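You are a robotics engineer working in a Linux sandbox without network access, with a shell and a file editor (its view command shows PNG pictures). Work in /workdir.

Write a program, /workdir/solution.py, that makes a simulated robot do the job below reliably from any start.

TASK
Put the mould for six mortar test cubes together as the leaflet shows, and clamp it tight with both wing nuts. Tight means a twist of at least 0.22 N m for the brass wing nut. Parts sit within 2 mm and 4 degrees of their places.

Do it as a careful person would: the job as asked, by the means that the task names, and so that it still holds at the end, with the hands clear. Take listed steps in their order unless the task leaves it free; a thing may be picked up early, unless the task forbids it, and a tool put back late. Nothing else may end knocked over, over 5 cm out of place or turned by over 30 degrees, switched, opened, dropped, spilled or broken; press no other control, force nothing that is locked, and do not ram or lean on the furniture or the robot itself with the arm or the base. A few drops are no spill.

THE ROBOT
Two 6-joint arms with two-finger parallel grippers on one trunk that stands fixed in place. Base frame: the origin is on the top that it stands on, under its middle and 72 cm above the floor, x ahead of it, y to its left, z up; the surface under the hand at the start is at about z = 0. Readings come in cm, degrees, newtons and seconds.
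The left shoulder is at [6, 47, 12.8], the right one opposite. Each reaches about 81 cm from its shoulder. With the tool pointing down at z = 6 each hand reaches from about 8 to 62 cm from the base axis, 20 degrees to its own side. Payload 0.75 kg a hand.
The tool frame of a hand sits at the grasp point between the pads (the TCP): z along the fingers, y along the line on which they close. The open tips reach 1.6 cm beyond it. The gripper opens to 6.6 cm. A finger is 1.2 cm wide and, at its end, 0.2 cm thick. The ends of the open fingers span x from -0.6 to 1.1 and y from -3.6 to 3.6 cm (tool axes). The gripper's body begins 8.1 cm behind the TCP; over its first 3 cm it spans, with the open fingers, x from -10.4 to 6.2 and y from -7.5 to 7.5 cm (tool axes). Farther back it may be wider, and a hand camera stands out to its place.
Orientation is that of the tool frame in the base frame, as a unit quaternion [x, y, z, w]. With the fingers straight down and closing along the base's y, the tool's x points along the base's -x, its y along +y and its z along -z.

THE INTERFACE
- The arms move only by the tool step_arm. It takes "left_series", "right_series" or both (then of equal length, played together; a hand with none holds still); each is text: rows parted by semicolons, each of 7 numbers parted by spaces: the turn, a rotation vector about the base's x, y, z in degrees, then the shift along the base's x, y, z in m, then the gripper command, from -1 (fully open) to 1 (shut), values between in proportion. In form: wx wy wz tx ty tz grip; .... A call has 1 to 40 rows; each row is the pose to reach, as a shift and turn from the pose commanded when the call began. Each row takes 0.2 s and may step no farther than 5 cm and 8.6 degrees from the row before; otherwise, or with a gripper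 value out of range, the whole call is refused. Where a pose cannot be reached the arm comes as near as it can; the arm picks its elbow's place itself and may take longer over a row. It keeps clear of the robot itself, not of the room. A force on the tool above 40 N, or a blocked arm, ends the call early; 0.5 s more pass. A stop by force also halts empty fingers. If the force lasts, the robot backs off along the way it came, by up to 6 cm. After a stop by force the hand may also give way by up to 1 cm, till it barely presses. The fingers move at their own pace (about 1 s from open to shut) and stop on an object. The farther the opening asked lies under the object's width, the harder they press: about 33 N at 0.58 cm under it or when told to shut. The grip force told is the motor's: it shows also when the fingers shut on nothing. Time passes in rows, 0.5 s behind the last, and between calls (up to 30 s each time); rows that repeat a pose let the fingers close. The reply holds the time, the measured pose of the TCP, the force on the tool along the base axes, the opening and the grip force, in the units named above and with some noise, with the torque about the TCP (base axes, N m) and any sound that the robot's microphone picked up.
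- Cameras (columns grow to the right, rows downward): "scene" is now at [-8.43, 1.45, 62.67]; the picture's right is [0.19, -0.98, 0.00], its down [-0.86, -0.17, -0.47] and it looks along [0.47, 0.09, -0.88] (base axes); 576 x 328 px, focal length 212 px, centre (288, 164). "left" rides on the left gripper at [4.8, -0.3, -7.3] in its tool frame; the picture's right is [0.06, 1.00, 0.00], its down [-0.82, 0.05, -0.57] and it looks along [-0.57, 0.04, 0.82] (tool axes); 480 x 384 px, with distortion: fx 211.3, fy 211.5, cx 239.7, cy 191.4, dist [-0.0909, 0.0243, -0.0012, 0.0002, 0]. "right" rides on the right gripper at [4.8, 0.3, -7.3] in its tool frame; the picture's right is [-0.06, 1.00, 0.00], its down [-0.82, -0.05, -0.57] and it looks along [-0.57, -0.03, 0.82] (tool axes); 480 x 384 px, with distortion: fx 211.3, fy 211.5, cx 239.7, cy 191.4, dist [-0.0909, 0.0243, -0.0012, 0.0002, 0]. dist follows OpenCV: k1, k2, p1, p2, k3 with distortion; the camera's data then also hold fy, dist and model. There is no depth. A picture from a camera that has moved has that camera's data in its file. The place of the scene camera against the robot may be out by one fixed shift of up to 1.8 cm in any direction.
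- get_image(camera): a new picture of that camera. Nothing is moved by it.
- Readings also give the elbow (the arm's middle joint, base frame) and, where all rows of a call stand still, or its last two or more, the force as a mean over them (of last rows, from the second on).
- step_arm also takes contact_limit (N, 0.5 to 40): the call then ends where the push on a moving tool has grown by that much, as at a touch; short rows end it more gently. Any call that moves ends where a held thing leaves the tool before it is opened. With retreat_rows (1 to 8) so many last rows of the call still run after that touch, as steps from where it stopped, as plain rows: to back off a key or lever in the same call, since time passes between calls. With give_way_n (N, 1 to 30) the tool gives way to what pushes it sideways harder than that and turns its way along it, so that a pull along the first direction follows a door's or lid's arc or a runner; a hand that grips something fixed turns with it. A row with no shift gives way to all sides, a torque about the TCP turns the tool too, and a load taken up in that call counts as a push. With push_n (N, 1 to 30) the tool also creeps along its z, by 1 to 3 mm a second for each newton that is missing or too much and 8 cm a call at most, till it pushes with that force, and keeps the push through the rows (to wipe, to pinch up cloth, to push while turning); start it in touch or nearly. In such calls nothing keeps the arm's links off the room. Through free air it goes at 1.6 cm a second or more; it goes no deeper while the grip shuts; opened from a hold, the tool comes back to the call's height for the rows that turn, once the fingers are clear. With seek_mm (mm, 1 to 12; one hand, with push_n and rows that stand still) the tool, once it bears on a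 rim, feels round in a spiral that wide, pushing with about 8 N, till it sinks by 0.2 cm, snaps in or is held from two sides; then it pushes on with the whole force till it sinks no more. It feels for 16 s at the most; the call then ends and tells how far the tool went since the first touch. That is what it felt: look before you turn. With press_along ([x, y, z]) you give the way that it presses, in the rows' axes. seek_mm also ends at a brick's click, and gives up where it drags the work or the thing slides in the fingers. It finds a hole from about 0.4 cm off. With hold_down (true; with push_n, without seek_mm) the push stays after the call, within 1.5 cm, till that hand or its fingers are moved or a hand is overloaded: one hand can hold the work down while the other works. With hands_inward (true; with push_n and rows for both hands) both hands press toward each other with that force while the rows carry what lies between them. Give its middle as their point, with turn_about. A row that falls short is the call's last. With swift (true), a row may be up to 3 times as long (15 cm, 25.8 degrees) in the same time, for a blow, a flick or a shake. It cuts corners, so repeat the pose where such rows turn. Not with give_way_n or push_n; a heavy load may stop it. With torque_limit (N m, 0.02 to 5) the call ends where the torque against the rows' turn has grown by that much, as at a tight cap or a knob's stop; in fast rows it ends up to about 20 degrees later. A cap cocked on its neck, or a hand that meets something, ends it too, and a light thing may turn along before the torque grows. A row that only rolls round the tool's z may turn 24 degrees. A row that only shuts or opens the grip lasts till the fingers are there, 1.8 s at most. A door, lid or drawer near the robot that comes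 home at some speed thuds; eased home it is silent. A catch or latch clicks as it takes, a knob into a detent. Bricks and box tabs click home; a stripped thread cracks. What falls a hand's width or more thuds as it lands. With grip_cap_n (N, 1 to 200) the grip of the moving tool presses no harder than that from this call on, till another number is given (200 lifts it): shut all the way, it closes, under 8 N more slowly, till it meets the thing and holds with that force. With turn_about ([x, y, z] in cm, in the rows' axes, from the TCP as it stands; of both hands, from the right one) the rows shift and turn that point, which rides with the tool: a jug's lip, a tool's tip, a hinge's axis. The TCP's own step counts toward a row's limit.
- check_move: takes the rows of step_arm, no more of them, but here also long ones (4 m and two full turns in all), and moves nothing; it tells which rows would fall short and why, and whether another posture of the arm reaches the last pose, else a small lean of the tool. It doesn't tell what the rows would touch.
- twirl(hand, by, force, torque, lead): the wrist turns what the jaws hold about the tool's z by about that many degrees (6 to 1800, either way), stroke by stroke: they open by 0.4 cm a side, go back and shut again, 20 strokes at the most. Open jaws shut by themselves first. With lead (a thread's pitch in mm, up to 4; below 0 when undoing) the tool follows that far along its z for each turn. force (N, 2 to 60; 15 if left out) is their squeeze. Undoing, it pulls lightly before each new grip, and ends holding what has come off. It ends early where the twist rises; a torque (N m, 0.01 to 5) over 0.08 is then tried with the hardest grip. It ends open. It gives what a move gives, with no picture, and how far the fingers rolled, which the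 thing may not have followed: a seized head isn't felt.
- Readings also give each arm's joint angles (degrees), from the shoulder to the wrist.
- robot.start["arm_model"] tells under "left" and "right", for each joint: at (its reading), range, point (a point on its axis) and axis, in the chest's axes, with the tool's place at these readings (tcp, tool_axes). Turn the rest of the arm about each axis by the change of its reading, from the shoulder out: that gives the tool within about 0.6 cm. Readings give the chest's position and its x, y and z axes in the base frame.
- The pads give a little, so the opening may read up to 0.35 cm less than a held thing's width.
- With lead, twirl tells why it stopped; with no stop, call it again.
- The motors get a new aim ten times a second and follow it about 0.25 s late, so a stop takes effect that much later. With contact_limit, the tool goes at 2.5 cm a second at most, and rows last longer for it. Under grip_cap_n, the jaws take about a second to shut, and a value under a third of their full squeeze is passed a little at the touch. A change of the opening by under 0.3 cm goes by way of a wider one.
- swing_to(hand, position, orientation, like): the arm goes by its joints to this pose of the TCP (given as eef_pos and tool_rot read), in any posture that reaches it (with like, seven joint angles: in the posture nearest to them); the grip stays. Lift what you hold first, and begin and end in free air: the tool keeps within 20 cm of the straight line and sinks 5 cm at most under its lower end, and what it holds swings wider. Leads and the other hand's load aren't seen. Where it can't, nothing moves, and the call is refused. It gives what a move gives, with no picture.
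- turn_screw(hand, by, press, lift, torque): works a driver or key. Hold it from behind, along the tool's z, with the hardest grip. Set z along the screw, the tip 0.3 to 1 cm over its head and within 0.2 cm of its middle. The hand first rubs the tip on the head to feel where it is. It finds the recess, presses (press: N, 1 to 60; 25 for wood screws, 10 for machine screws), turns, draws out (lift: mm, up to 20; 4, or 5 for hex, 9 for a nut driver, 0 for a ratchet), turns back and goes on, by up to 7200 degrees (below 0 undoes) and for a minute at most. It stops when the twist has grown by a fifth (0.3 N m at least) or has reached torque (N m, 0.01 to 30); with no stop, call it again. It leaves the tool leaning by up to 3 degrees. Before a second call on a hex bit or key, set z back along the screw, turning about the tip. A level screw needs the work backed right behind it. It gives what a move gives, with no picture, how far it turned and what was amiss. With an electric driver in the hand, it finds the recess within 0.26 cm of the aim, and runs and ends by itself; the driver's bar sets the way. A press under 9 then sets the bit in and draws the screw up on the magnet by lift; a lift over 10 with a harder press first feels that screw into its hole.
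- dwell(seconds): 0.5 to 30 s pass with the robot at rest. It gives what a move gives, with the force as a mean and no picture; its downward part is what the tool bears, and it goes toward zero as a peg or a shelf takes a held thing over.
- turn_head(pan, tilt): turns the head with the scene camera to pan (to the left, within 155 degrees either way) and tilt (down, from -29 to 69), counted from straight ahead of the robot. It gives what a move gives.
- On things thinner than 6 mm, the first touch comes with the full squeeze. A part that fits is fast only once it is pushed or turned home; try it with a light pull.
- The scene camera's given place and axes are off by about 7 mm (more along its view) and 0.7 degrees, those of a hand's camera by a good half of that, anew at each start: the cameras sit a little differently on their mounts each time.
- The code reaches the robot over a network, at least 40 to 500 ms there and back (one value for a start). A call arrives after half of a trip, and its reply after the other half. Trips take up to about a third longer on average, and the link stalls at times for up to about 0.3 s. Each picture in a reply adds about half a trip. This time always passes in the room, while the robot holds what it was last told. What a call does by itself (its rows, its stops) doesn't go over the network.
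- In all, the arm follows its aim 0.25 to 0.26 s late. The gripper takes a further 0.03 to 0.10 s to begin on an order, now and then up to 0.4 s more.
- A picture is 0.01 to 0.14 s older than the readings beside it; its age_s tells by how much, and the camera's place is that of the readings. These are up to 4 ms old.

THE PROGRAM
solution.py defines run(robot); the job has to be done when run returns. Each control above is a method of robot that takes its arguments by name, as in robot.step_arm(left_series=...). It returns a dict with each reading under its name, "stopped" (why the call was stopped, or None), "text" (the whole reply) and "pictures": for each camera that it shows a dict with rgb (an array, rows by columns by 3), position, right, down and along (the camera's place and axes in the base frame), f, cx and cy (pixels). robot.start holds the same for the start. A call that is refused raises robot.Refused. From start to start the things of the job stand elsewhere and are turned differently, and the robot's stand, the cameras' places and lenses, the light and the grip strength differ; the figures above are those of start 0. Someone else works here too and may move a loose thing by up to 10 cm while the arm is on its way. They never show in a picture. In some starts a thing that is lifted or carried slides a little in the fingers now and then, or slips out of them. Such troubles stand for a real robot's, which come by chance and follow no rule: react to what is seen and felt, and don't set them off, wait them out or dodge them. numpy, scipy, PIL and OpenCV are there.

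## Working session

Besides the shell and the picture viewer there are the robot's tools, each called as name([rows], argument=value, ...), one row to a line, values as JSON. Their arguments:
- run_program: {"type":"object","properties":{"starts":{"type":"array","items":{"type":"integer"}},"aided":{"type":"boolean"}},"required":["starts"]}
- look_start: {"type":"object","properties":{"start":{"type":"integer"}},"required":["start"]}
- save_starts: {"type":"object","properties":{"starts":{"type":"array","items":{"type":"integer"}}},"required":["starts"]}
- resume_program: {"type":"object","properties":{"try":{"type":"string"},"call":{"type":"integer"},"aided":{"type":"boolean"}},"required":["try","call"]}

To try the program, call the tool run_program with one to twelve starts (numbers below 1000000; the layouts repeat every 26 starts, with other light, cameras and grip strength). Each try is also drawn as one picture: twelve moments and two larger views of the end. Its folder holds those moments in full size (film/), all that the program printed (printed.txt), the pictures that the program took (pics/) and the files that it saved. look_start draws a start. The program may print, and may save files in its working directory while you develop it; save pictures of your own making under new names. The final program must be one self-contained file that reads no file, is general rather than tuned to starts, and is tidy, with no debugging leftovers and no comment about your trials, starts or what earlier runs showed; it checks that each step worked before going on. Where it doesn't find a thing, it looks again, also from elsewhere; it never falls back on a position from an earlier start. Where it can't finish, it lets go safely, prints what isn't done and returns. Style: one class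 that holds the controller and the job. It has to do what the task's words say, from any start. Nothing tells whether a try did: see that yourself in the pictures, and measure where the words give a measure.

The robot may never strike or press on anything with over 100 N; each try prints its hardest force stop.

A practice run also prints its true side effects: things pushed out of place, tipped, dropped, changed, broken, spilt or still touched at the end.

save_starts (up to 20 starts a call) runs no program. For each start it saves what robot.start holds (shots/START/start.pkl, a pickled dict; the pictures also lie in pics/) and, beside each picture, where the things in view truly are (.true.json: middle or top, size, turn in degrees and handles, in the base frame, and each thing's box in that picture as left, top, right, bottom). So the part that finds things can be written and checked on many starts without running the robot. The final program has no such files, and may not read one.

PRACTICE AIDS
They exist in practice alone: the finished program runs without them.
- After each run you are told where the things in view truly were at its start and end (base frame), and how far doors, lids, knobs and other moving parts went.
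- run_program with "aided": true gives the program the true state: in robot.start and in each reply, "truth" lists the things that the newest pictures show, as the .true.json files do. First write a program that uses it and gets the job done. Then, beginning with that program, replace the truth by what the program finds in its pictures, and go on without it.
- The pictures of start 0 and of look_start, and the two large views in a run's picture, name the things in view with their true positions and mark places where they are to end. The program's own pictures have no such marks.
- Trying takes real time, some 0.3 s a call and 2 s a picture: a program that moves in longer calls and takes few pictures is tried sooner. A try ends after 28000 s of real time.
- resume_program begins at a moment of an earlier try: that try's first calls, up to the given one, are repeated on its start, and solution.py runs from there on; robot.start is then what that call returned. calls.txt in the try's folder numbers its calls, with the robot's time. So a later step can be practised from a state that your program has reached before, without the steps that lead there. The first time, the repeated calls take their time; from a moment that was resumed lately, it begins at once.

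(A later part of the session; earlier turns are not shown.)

```bash
cd /workdir; cat src/p3_motion.py; cat src/p4_job.py
```

```text
    # ------------------------------------------------------------------------ moving

    def send(self, arm, steps, **limits):
        """Play steps, each a shift and a turn from the pose that is commanded now."""
        rows = [np.r_[step[3:] / DEG, step[:3] / 100, arm.grip] for step in steps]
        text = ';'.join(' '.join(f'{value:.6f}' for value in row) for row in rows)
        self.read(self.robot.step_arm(**{arm.name + '_series': text}, **limits))
        return self.reply['stopped']

    def play(self, arm, path, pressing=False, **limits):
        """Send the joints along a path, taking up each one's dead band where it turns round."""
        for first in range(0, len(path), 26):
            start, old_slack = arm.joints, arm.slack
            aims, slack, last = [start + old_slack], old_slack, start
            for joints in path[first:first + 26]:
                slack, last = np.clip(slack + 20 * (joints - last), -arm.band, arm.band), joints
                step = gap(forward(arm, joints + slack)[0], forward(arm, aims[-1])[0])
                parts = int(max(np.linalg.norm(step[:3]) / 4.6, np.linalg.norm(step[3:]) / (8.2 * DEG))) + 1
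                aims += list(np.linspace(aims[-1], joints + slack, parts + 1)[1:])
            origin, *poses = (forward(arm, aim)[0] for aim in aims + aims[-1:])
            stopped = self.send(arm, [gap(pose, origin) for pose in poses], **limits)
            short = last - arm.joints
            if stopped:
                arm.slack = np.zeros(6)
                return stopped
            if pressing:
                arm.slack = slack + short
                continue
            taken_up = np.abs(slack) > 0.99 * arm.band
            if len(path) < 6:
                turned = taken_up & (slack * old_slack < 0) & (np.abs(old_slack) < 1.01 * arm.band)
                arm.band = np.clip(arm.band + 0.2 * turned * short * np.sign(slack), 0.6 * DEAD_BAND, 1.6 * DEAD_BAND)
            arm.slack = np.where(taken_up, np.sign(slack) * arm.band, np.clip(slack + short, -arm.band, arm.band))
        return None

    def joints_for(self, arm, pose, joints):
        offsets = self.state[arm.offsets]
        return backward(arm, pose @ inverse(nudge(self.state[arm.wobble])), joints + offsets) - offsets

    def move(self, arm, *goals, pace=3.2, **options):
        """Take the tool through true poses along straight lines."""
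        start, path = self.pose(arm), [arm.joints]
        for goal in goals:
            for pose in line(arm, start, goal, pace):
                path.append(self.joints_for(arm, pose, path[-1]))
            start = goal
        return self.play(arm, path[1:], **options)

    def miss(self, arm, goal):
        """How far, sideways and in height, the fingertips or the foot of the load are off their goal."""
        points = np.array([(0.3, 3, 1.6), (0.3, -3, 1.6), (0.3, 0, -3)])
        if arm.load:
            foot = box(arm.load.shape.low, arm.load.shape.high * (1, 1, 0.5))
            points = apply(inverse(self.pose(arm)) @ self.pose(arm.load), foot)
        errors = apply(goal, points) - apply(self.pose(arm), points)
        return np.hypot(*errors[:, :2].T).max(), np.abs(errors[:, 2]).max()

    def settle(self, arm, goal, sideways=0.05, height=0.15):
        """Correct the tool until its readings put it at the goal."""
        for _ in range(5):
            if np.all(np.less(self.miss(arm, goal), (sideways, height))):
                return True
            self.move(arm, goal, pace=1.5)
        return False

    def set_fingers(self, arm, opening):
        arm.grip = float(np.clip(1 - opening / 3.3, -1, 1))
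        self.send(arm, [np.zeros(6)] * 2)

    @staticmethod
    def excess(arm, pose):
        """By how much the wrist would have to stretch beyond its reach."""
        return np.linalg.norm(apply(pose, -WRIST_LENGTH * Z) - arm.shoulder) - WRIST_REACH

    def within_reach(self, arm, pose):
        """The pose, drawn towards the shoulder as far as it has to be."""
        for _ in range(3):
            inward = unit((arm.shoulder - apply(pose, -WRIST_LENGTH * Z)) * (1, 1, 0))
            pose = level(*inward * max(0, self.excess(arm, pose) + 0.5)) @ pose
        return pose

    def can_reach(self, arm, pose):
        bearing = np.arctan2(*(pose[:2, 3] - arm.shoulder[:2])[::-1])
        return self.excess(arm, pose) < 0 and abs(wrap(heading(pose @ DOWN) - bearing)) < 160 * DEG

    def raised(self, arm, pose):
        """The pose, lifted till the fingers and their load pass over everything on the table."""
        lowest = apply(pose, np.array([(0.3, 0, 1.7), (6.2, 0, -7), (-10.4, 0, -9)]))[:, 2].min()
        if arm.load:
            corners = box(arm.load.shape.low, arm.load.shape.high)
            lowest = min(lowest, apply(pose @ inverse(self.pose(arm)) @ self.pose(arm.load), corners)[:, 2].min())
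        tallest = max([apply(self.pose(thing), box(thing.shape.low, thing.shape.high))[:, 2].max()
                       for thing in self.things if not hasattr(thing.parent, 'joints')] + [STUD_TOP])
        return level(z=max(0, tallest + 1.8 - lowest)) @ pose

    def travel(self, arm, goal):
        """Go to a pose over the top of everything; large turns are made in the open."""
        start = self.pose(arm)
        stops = [self.within_reach(arm, self.raised(arm, pose)) for pose in (start, goal)]
        if abs(hand_angles(arm, start)[0] - hand_angles(arm, goal)[0]) > 60 * DEG:
            place = 25, 20 * arm.side, max(stop[2, 3] for stop in stops)
            stops[1:1] = [frame(stop[:3, :3], place) for stop in stops]
        path = [start]
        for stop in stops + [goal]:
            if np.abs(gap(stop, path[-1]) * np.repeat([1, 20], 3)).max() > 0.3:
                path.append(stop)
        stopped = self.move(arm, *path[1:])
        if stopped:
            raise RuntimeError(f'the {arm.name} arm was stopped on its way: {stopped}')

    def park(self, arm):
        self.travel(arm, hand_at((23, 28 * arm.side, 22), -55 * DEG * arm.side))

    # ------------------------------------------------------------------------ finding things

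    def survey(self):
        """Find every part in the scene camera's picture, with both hands lifted out of its way."""
        for arm in self.arms.values():
            self.move(arm, hand_at((25, 22 * arm.side, 34), -20 * DEG * arm.side))
        picture = self.snap()
        for kind, count in STOCK.items():
            found = [pose for score, pose in self.search(picture, kind)[:count] if score > 0.5]
            if len(found) < count:
                raise RuntimeError(f'no {kind} was found')
            for pose in found:
                thing = self.new_thing(kind, None, pose, ON_TABLE * (2, 2, 1, 1, 1, 5 if kind == 'nut' else 1))
                for x, y in RACK_PLACES if kind == 'rack' else ():
                    self.new_thing('partition', thing, level(x, y, RACK_FLOOR), IN_RACK)
        self.plate, = self.all_of('plate')
        self.fit(picture)

    def calibrate(self, arm):
        """Learn the arm's joint offsets and its camera's mount from several views of the plate."""
        side = arm.side
        for number, (x, y, z, yaw, lean) in enumerate(((-3, 9, 17, -40, 5), (-4, 5, 14, 10, 0),
                                                       (0, 4, 13, -90, 5), (2, 14, 13, -100, 28))):
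            place = self.pose(self.plate)[:3, 3] + (x, y * side, z)
            self.move(arm, self.within_reach(arm, hand_at(place, yaw * side * DEG, lean * DEG)))
            self.look(arm, with_fingers=number < 3)
            if not self.met(self.plate):
                raise RuntimeError(f'the {arm.name} camera does not see the base')

    def watch(self, arm, x, y):
        """Post an arm at its own end of the mould, with its camera on a place in the plate's frame."""
        yaw = -arm.side * 90 * DEG + arm.side * 12 * DEG
        place = np.array([x, y, 13]) - 20 * turn(yaw * Z) @ X
        self.travel(arm, self.pose(self.plate) @ hand_at(place, yaw, 25 * DEG))
        self.set_fingers(arm, 6.6)

    def check_grooves(self, wall, picture):
        """Turn the belief about an outer wall round if its grooves show on the other side."""
        merits = []
        for _ in range(2):
            marks = self.marks(picture)
            y = apply(inverse(self.pose(wall)), marks.point)[:, 1]
            near = (marks.owner == wall.number) & (np.abs(y[:, None] - GROOVES).min(1) < 0.36)
            trust = nearest_edges(*edge_peaks(picture, marks, 3), np.zeros(len(y)), 0.6)[1]
            merits.append((trust[near] - 0.6).sum())
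            wall.rest = wall.rest @ level(yaw=np.pi)
        if merits[1] > merits[0]:
            wall.rest = wall.rest @ level(yaw=np.pi)
        self.note('grooves', merits)
        return abs(merits[1] - merits[0]) > 3

    # ------------------------------------------------------------------------ handling things

    def grips(self, thing):
        """Tool poses in the thing's frame, the more upright ones first."""
        how = HANDLING[thing.kind]
        for lean in how.leans:
            for yaw in (how.yaw, how.yaw + np.pi):
                yield hand_at(how.height * Z, yaw, lean * DEG) @ level(*-PAD)

    def plan(self, arm, thing, goals):
        """The best grip with which an arm can take a thing and bring it to one of the goal poses."""
        how, best = HANDLING[thing.kind], (np.inf, None, None)
        for grip, goal in product(self.grips(thing), goals):
            take, give = self.pose(thing) @ grip, goal @ grip
            if self.can_reach(arm, level(z=2.5) @ take) and self.can_reach(arm, level(z=how.enter + 1.5) @ give):
                stretch = max(self.excess(arm, level(z=how.enter + 1.5) @ give), self.excess(arm, take), -3)
                backwards = [abs(wrap(heading(pose @ DOWN) + arm.side * 60 * DEG)) > 110 * DEG for pose in (take, give)]
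                cost = np.arccos(-grip[2, 2]) / DEG + 3 * stretch + 25 * backwards[0] + 40 * backwards[1]
                best = min(best, (cost, grip, goal), key=lambda choice: choice[0])
        return best

    def take(self, arm, thing, grip):
        """Grasp a thing with a grip given in its frame and lift it a little."""
        how = HANDLING[thing.kind]
        above = thing.shape.high[2] - how.height + 1.2
        self.travel(arm, self.within_reach(arm, level(z=above + 3) @ self.pose(thing) @ grip))
        self.set_fingers(arm, how.opening)
        self.doubt(thing.span, ON_TABLE * (0.2, 0.2, 0, 0, 0, 0.3) * (thing.parent is None))
        self.look(arm)
        self.settle(arm, level(z=above) @ self.pose(thing) @ grip, 0.15, 0.3)
        self.look(arm)
        if not self.met(thing):
            return False
        self.settle(arm, level(z=above) @ self.pose(thing) @ grip, 0.12, 0.3)
        self.move(arm, self.pose(thing) @ grip, pace=0.8)
        self.settle(arm, self.pose(thing) @ grip, 0.08, 0.1)
        self.look(arm)
        self.settle(arm, self.pose(thing) @ grip, 0.08, 0.12)
        held = inverse(self.pose(arm)) @ self.pose(thing)
        self.set_fingers(arm, 0)
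        self.note('grip', thing.kind, arm.opening, gap(held, inverse(grip)) / np.repeat([1, DEG], 3))
        if abs(arm.opening - how.width + 0.15) > 0.4:
            self.set_fingers(arm, how.opening)
            return False
        self.hold(arm, thing, held)
        self.look(arm)
        self.move(arm, level(z=2.2) @ self.pose(arm), pace=0.8)
        self.doubt(arm.wobble, WOBBLE)
        self.doubt(thing.span, IN_HAND / 2)
        self.look(arm)
        return self.met(thing)

    def hold(self, arm, thing, held):
        """Believe that the fingers have squared the thing up between them."""
        how = HANDLING[thing.kind]
        pad = level(*PAD)
        closing = held[:3, :3] @ turn(how.yaw * Z) @ Y
        held = pad @ spin(np.cross(closing, Y) * np.sign(closing[1])) @ inverse(pad) @ held
        held = level(y=-apply(held, how.height * Z)[1]) @ held
        self.put(thing, arm, held, IN_HAND, pivot=pad)
        arm.load = thing

    def tool_for(self, arm, pose):
        """Where the tool must be for its load to have this pose."""
        return pose @ inverse(self.pose(arm.load)) @ self.pose(arm)

    def offset(self, thing, seat):
        """Shift and turn of a thing from its seat, in the seat's axes."""
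        return gap(inverse(self.pose(self.plate) @ seat) @ self.pose(thing), SAME)

    def align(self, arm, seat, height, watcher, sideways):
        """Hold the load at a height over its seat, looking and correcting until both agree."""
        def goal():
            return self.tool_for(arm, self.pose(self.plate) @ level(z=height) @ seat)

        for _ in range(4):
            self.settle(arm, goal(), sideways * 0.7)
            for camera in (arm, watcher):
                if camera:
                    self.look(camera)
                    self.note('offset', camera.name, self.offset(arm.load, seat) / np.repeat([1, DEG], 3))
            if np.all(np.less(self.miss(arm, goal()), (sideways, 0.25))):
                return True
        return False

    def lower(self, arm, seat, height):
        """Press the load down towards a height over its seat; tells how high it stays."""
        goal = self.tool_for(arm, self.pose(self.plate) @ level(z=height) @ seat)
        self.move(arm, goal, pace=0.25, pressing=True)
        self.note('lowered', height, self.offset(arm.load, seat) / np.repeat([1, DEG], 3))
        return self.offset(arm.load, seat)[2]

    def let_go(self, arm, parent, pose, spread):
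        thing, arm.load = arm.load, None
        self.set_fingers(arm, HANDLING[thing.kind].opening)
        self.put(thing, parent, pose, spread)
        self.doubt(arm.wobble, WOBBLE)
        self.move(arm, self.within_reach(arm, level(z=4) @ self.pose(arm)), pace=1.0)

    def insert(self, arm, seat, watcher):
        thing, how = arm.load, HANDLING[arm.load.kind]
        self.travel(arm, self.within_reach(arm, self.tool_for(arm, self.pose(self.plate) @ level(z=how.over) @ seat)))
        self.doubt(thing.span, IN_HAND)
        self.look(arm)
        self.look(watcher)
        for attempt in range(4):
            self.align(arm, seat, how.enter + 0.45, watcher, 0.07)
            if self.lower(arm, seat, how.enter - 1.0) < how.enter - 0.5:
                break
            self.move(arm, level(z=0.8) @ self.pose(arm), pace=0.5)
            self.doubt(thing.span, IN_HAND)
        else:
            raise RuntimeError(f'the {thing.kind} does not go in')
        self.lower(arm, seat, how.release)
        self.doubt(thing.span, IN_HAND)
        self.look(arm)
        self.look(watcher)
        self.note('deep', self.offset(thing, seat) / np.repeat([1, DEG], 3))
        height = max(0, self.offset(thing, seat)[2])
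        self.let_go(arm, self.plate, level(z=height / 2) @ seat, SEATED + np.r_[Z * (0.2 + height / 2), 0, 0, 0])
        self.look(arm)
        self.look(watcher)
        self.note('seated', thing.kind, self.offset(thing, seat) / np.repeat([1, DEG], 3))

    # ------------------------------------------------------------------------ the steps

    def fit_wall(self, wall, seats):
        arm = self.left
        if wall.kind == 'outer wall':
            grip = self.plan(arm, wall, [self.pose(self.plate)])[1]
            self.travel(arm, level(z=6) @ self.pose(wall) @ grip)
            self.set_fingers(arm, 6.6)
            self.check_grooves(wall, self.look(arm))
        plate = self.pose(self.plate)
        cost, grip, goal = self.plan(arm, wall, [plate @ seat for seat in seats])
        seat = inverse(plate) @ goal
        self.note('plan', cost, np.arccos(-grip[2, 2]) / DEG, seat[:3, 3])
        if not self.take(arm, wall, grip):
            raise RuntimeError('no grasp')
        self.watch(self.right, seat[0, 3], -6)
        self.insert(arm, seat, self.right)
        return seat

    def fit_walls(self):
        self.fit_wall(self.all_of('middle wall')[0], [level(0, 0, PLATE_TOP, yaw) for yaw in (0, np.pi)])
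        self.checkpoint('middle')
        seats = [level(-WALL_X, 0, PLATE_TOP), level(WALL_X, 0, PLATE_TOP, np.pi)]
        for wall in self.all_of('outer wall'):
            used = self.fit_wall(wall, seats)
            seats = [seat for seat in seats if seat[0, 3] * used[0, 3] < 0]
        self.checkpoint('walls')

    def prepare(self):
        self.survey()
        self.calibrate(self.right)
        self.park(self.right)
        self.calibrate(self.left)
        self.checkpoint('ready')


def run(robot):
    MouldJob(robot).run()
```

```bash
cd /workdir; cat dev/wrap.py dev/ed.py dev/mock.py dev/viz.py dev/mont.py; cat solution.py; ls runs; ls
```

```text
"""dev-only: builds the program from src/, adds logging, overlays, checkpoints"""
import os
os.environ['OMP_NUM_THREADS']=os.environ['OPENBLAS_NUM_THREADS']='1'
import sys,pickle,time,glob,traceback,copy
sys.path.insert(0,'/workdir/dev')
SRC=''.join(open(f).read() for f in sorted(glob.glob('/workdir/src/p*.py')))
exec(compile(SRC,'built.py','exec'))
from viz import overlay
cv2.setNumThreads(1)
np.set_printoptions(precision=2,suppress=True,linewidth=250,floatmode='fixed')
D6=np.repeat([1,DEG],3)
class Proxy:
    def __init__(s,r): s.r=r; s.n=0; s.start=r.start; s.Refused=r.Refused; s.last=None; s.truth=r.start.get('truth')
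    def __getattr__(s,k):
        def f(**kw):
            s.n+=1; o=getattr(s.r,k)(**kw); s.last=o; s.truth=o.get('truth') or s.truth; return o
        return f
class Dev(MouldJob):
    SKIP=('robot','log','reply')
    def __init__(s,robot,resume=None):
        open('built.py','w').write(SRC); os.makedirs('ov',exist_ok=True); s.log=open('log.txt','w',buffering=1); p=Proxy(robot)
        if resume:
            d=pickle.load(open(resume,'rb')); p.n=d.pop('calls'); s.__dict__.update(d); s.robot=p; s.reply=robot.start
            for t in s.things: t.shape=SHAPES[t.kind]
        else: super().__init__(p)
    def note(s,*a): print(s.robot.n,'t%.0f'%s.reply.get('clock',0),*[('%.2f'%x if isinstance(x,float) else np.array(x) if isinstance(x,list) else x) for x in a],file=s.log)
    def dump(s): return dict({k:v for k,v in s.__dict__.items() if k not in s.SKIP},calls=s.robot.n)
    def checkpoint(s,label):
        s.set_fingers(s.left,3.3*(1-s.left.grip))
        pickle.dump(s.dump(),open(f'{label}.pkl','wb')); s.note('CHECKPOINT',label); print(label,'call',s.robot.n,'t%.0f'%s.reply['clock'],'cpu%.0f'%time.process_time())
    def play(s,arm,path,**k):
        o=super().play(arm,path,**k)
        if path:
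            r=s.reply; s.note(' mv',arm.name[0],len(path),'P' if k.get('pressing') else '','at',s.pose(arm)[:3,3],'err',gap(forward(arm,arm.joints)[0],forward(arm,path[-1])[0])/D6,'dq',(arm.joints-path[-1])/DEG,'F',r[arm.name+'_contact_force'],o or '')
        return o
    def read(s,reply):
        super().read(reply)
        if hasattr(s,'things') and reply.get('text') and any(w in reply['text'] for w in('sound','short','heard','thud','click')): s.note('TEXT',[l for l in reply['text'].split('\n') if any(w in l for w in('sound','short','heard','thud','click'))].__repr__()[:400])
    def fit(s,pic,with_fingers=False):
        t0=time.process_time(); T0=s.locate_camera(pic)[0]
        raw=dict(vars(pic),image=None,arm=pic.arm and pic.arm.name,rgb=cv2.imencode('.png',s.robot.last['pictures'][pic.arm.name if pic.arm else 'scene']['rgb'])[1]) if 'pictures' in s.robot.last and s.robot.last['pictures'] else None
        sh=[t.shape for t in s.things]
        for t in s.things: t.shape=None
        pickle.dump((s.dump(),raw,with_fingers,s.robot.truth),open(f'ov/{s.robot.n:04d}.pkl','wb'))
        for t,x in zip(s.things,sh): t.shape=x
        super().fit(pic,with_fingers)
        held=[f'{a.name[0]}-held {s.state[a.load.span]/D6}' for a in s.arms.values() if a.load]
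        s.note(' see',pic.arm.name[0] if pic.arm else 's','%.1fs'%(time.process_time()-t0),'jump',gap(s.locate_camera(pic)[0],T0)/D6,' '.join('%s%d:%.0f/%d'%(t.kind[:2],t.number,10*t.support,t.shown) for t in s.things if t.shown>=12),*held)
        cv2.imwrite(f'ov/{s.robot.n:04d}.jpg',overlay(globals(),s,pic,2,with_fingers),[1,88])
def go(robot,fn,resume=None):
    J=Dev(robot,resume)
    try: fn(J)
    except Exception: traceback.print_exc(limit=-3,file=sys.stdout); J.note('EXC',traceback.format_exc())
    print('end call',J.robot.n,'t%.0f'%J.reply['clock'],'cpu%.0f'%time.process_time())
def load(path):
    """offline: the job as it was just before a picture was fitted"""
    d,raw,f,truth=pickle.load(open(path,'rb')); J=MouldJob.__new__(MouldJob); J.__dict__.update(d); J.note=print; J.truth=truth
    for t in J.things: t.shape=SHAPES[t.kind]
    pic=Record(**raw); pic.arm=J.arms.get(pic.arm); pic.image=cv2.GaussianBlur(cv2.imdecode(pic.rgb,1).astype(np.float32),(0,0),0.6)
    return J,pic,f
def sub(f,*pairs):
    p='/workdir/src/'+f; import glob; p=glob.glob(p+'*')[0]; s=open(p).read()
    for a,b in zip(pairs[::2],pairs[1::2]):
        assert s.count(a)==1,(s.count(a),a); s=s.replace(a,b)
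    open(p,'w').write(s)
def method(f,name,new):
    """replace a whole method or function (up to the next def / section) by new text"""
    import glob,re; p=glob.glob('/workdir/src/'+f+'*')[0]; s=open(p).read()
    m=re.search(r'^( *)(@staticmethod\n *)?def '+name+r'\(',s,re.M); ind=m.group(1)
    n=re.compile(r'^ {0,%d}(@|def |# ---|class |[A-Z_]+.* = )'%len(ind),re.M).search(s,m.end())
    open(p,'w').write(s[:m.start()]+(new.strip('\n')+('\n\n' if ind else '\n\n\n') if new else '')+(s[n.start():] if n else ''))
"""offline: ideal kinematics, no pictures; catches plain bugs and reach problems"""
import sys,json; sys.path.insert(0,'/workdir/dev')
from wrap import *
K={'mould base':'plate','outer mould wall':'outer wall','middle mould wall':'middle wall','mould yoke':'yoke','brass wing nut':'nut'}
class Bot:
    Refused=ValueError
    def __init__(s,n): s.start=pickle.load(open(f'/workdir/shots/{n}/start.pkl','rb')); s.r=dict(s.start); s.n=0; s.pics=0; s.t=0; s.tr=json.load(open(f'/workdir/shots/{n}/pics/000_scene.true.json'))['things']; s.warn=set()
    def step_arm(s,**kw):
        J=s.J; s.n+=1
        for name,arm in J.arms.items():
            if name+'_series' not in kw: continue
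            if not hasattr(arm,'q'): arm.q=arm.joints.copy()
            rows=np.array([r.split() for r in kw[name+'_series'].split(';')],float); assert len(rows)<=40; T0=last=forward(arm,arm.q)[0]; s.t+=.2*len(rows)+.9
            for r in rows:
                T=frame(turn(r[:3]*DEG)@T0[:3,:3],T0[:3,3]+100*r[3:6]); g=gap(T,last); last=T
                assert np.linalg.norm(g[:3])<5 and (np.linalg.norm(g[3:])<8.6*DEG or np.linalg.norm(np.cross(g[3:],T[:3,2]))<.01),g
                arm.q=backward(arm,T,arm.q); w=sys._getframe(2); st=[]
                while w: st.append(w.f_code.co_name); w=w.f_back
                st='/'.join(x for x in st[::-1] if x not in('play','move','<module>','job','run'))
                if J.excess(arm,T)>.8: s.warn.add(f'reach {name} {st}')
                if (arm.q<arm.limits[:,0]+.04).any() or (arm.q>arm.limits[:,1]-.04).any(): s.warn.add(f'limit {name} {np.flatnonzero((arm.q<arm.limits[:,0]+.04)|(arm.q>arm.limits[:,1]-.04))} {st}')
                if abs(arm.q[4])<.2: s.warn.add(f'singular {name} {st}')
            T=forward(arm,arm.q)[0]; op=3.3*(1-rows[-1,6])
            for t in J.things:
                if t.kind in HANDLING and np.linalg.norm(apply(T,PAD)-apply(J.pose(t),HANDLING[t.kind].height*Z))<1.2: op=max(op,HANDLING[t.kind].width-.15)
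            s.r.update({name+'_eef_pos':T[:3,3],name+'_tool_rot':Rotation.from_matrix(T[:3,:3]).as_quat(),name+'_joint angles':np.insert(arm.q/DEG,2,0),name+'_opening':op})
        return dict(s.r)
class M(MouldJob):
    def note(s,*a):
        if a[0]=='plan': s.plans.append('%.0f'%a[2])
    def checkpoint(s,l): pass
    def snap(s,arm=None): s.robot.pics+=1; s.robot.t+=1; return Record(arm=arm)
    def fit(s,p,f=False):
        for t in s.things: t.support,t.shown=1,100
    def check_grooves(s,w,p): return True
    def search(s,p,kind,*a,**k):
        tr=s.robot.tr
        if kind=='rack': return [(1,level(*np.mean([a['centre'][:2] for a in tr if 'partition' in a['name']],0)))]
        return [(1,level(*a['centre'][:2],0,wrap(2*(a['yaw']+(0 if kind=='nut' else 90))*DEG)/2)) for a in tr if K.get(a['name'])==kind]
if __name__=='__main__':
    DEAD_BAND[:]=1e-5
    for n in eval(sys.argv[1]):
        b=Bot(n); J=M(b); b.J=J; J.plans=[]
        try: exec(sys.argv[2])
        except RuntimeError as e: b.warn.add('ERR '+str(e))
        print(n,'calls',b.n,'pics',b.pics,'t%.0f'%b.t,' '.join(J.plans),*sorted(b.warn),sep=' | ')
import cv2,numpy as np
def overlay(M,J,pic,k=2,fingers=False,rot=True):
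    m=J.marks(pic,fingers); im=cv2.resize((255*(pic.image[...,::-1]/255).clip(0,1)**.8).astype(np.uint8),None,fx=k,fy=k,interpolation=cv2.INTER_CUBIC)
    if len(m.owner):
        o,s=M['edge_peaks'](pic,m,3); e,w=M['nearest_edges'](o,s,np.zeros(len(o)),.7)
        for p,t in zip(m.pixel,w): cv2.circle(im,tuple(np.rint(((p+.5)*k-.5)*8).astype(int)),7 if k<3 else 9,(0,255,0) if t>.4 else (255,0,255),-1,cv2.LINE_AA,3)
    return np.ascontiguousarray(im[::-1,::-1]) if pic.arm and rot else im
import pickle,cv2,numpy as np,sys
def mont(ims,cols,scale=1,out='/workdir/pics/b.png',labels=None):
    o=[]
    for i,im in enumerate(ims):
        im=np.ascontiguousarray(im)
        if scale!=1: im=cv2.resize(im,None,fx=scale,fy=scale,interpolation=cv2.INTER_CUBIC)
        if labels is not None: cv2.putText(im,str(labels[i]),(4,16),0,0.55,(0,255,255),1)
        o.append(im)
    while len(o)%cols: o.append(o[0]*0)
    cv2.imwrite(out,np.vstack([np.hstack(o[i:i+cols]) for i in range(0,len(o),cols)]))
if __name__=='__main__':
    L=pickle.load(open(sys.argv[1]+'/log.pkl','rb'))
    idx=eval(sys.argv[2]); 
    mont([L[i]['pic']['rgb'][::-1,::-1,::-1] for i in idx],int(sys.argv[3]),float(sys.argv[4]),out=sys.argv[5] if len(sys.argv)>5 else '/workdir/pics/b.png',labels=list(idx))
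import sys; sys.path.insert(0,'/workdir/dev')
import wrap
def job(J):
    J.prepare(); J.fit_walls()
def run(robot): wrap.go(robot,job)
003_start0
004_start21
005_start21
005_start26
006_start21
006_start5
006_start8
007_start0
007_start21
008_start0
008_start21
dev
pics
runs
shots
solution.py
src
start0
```

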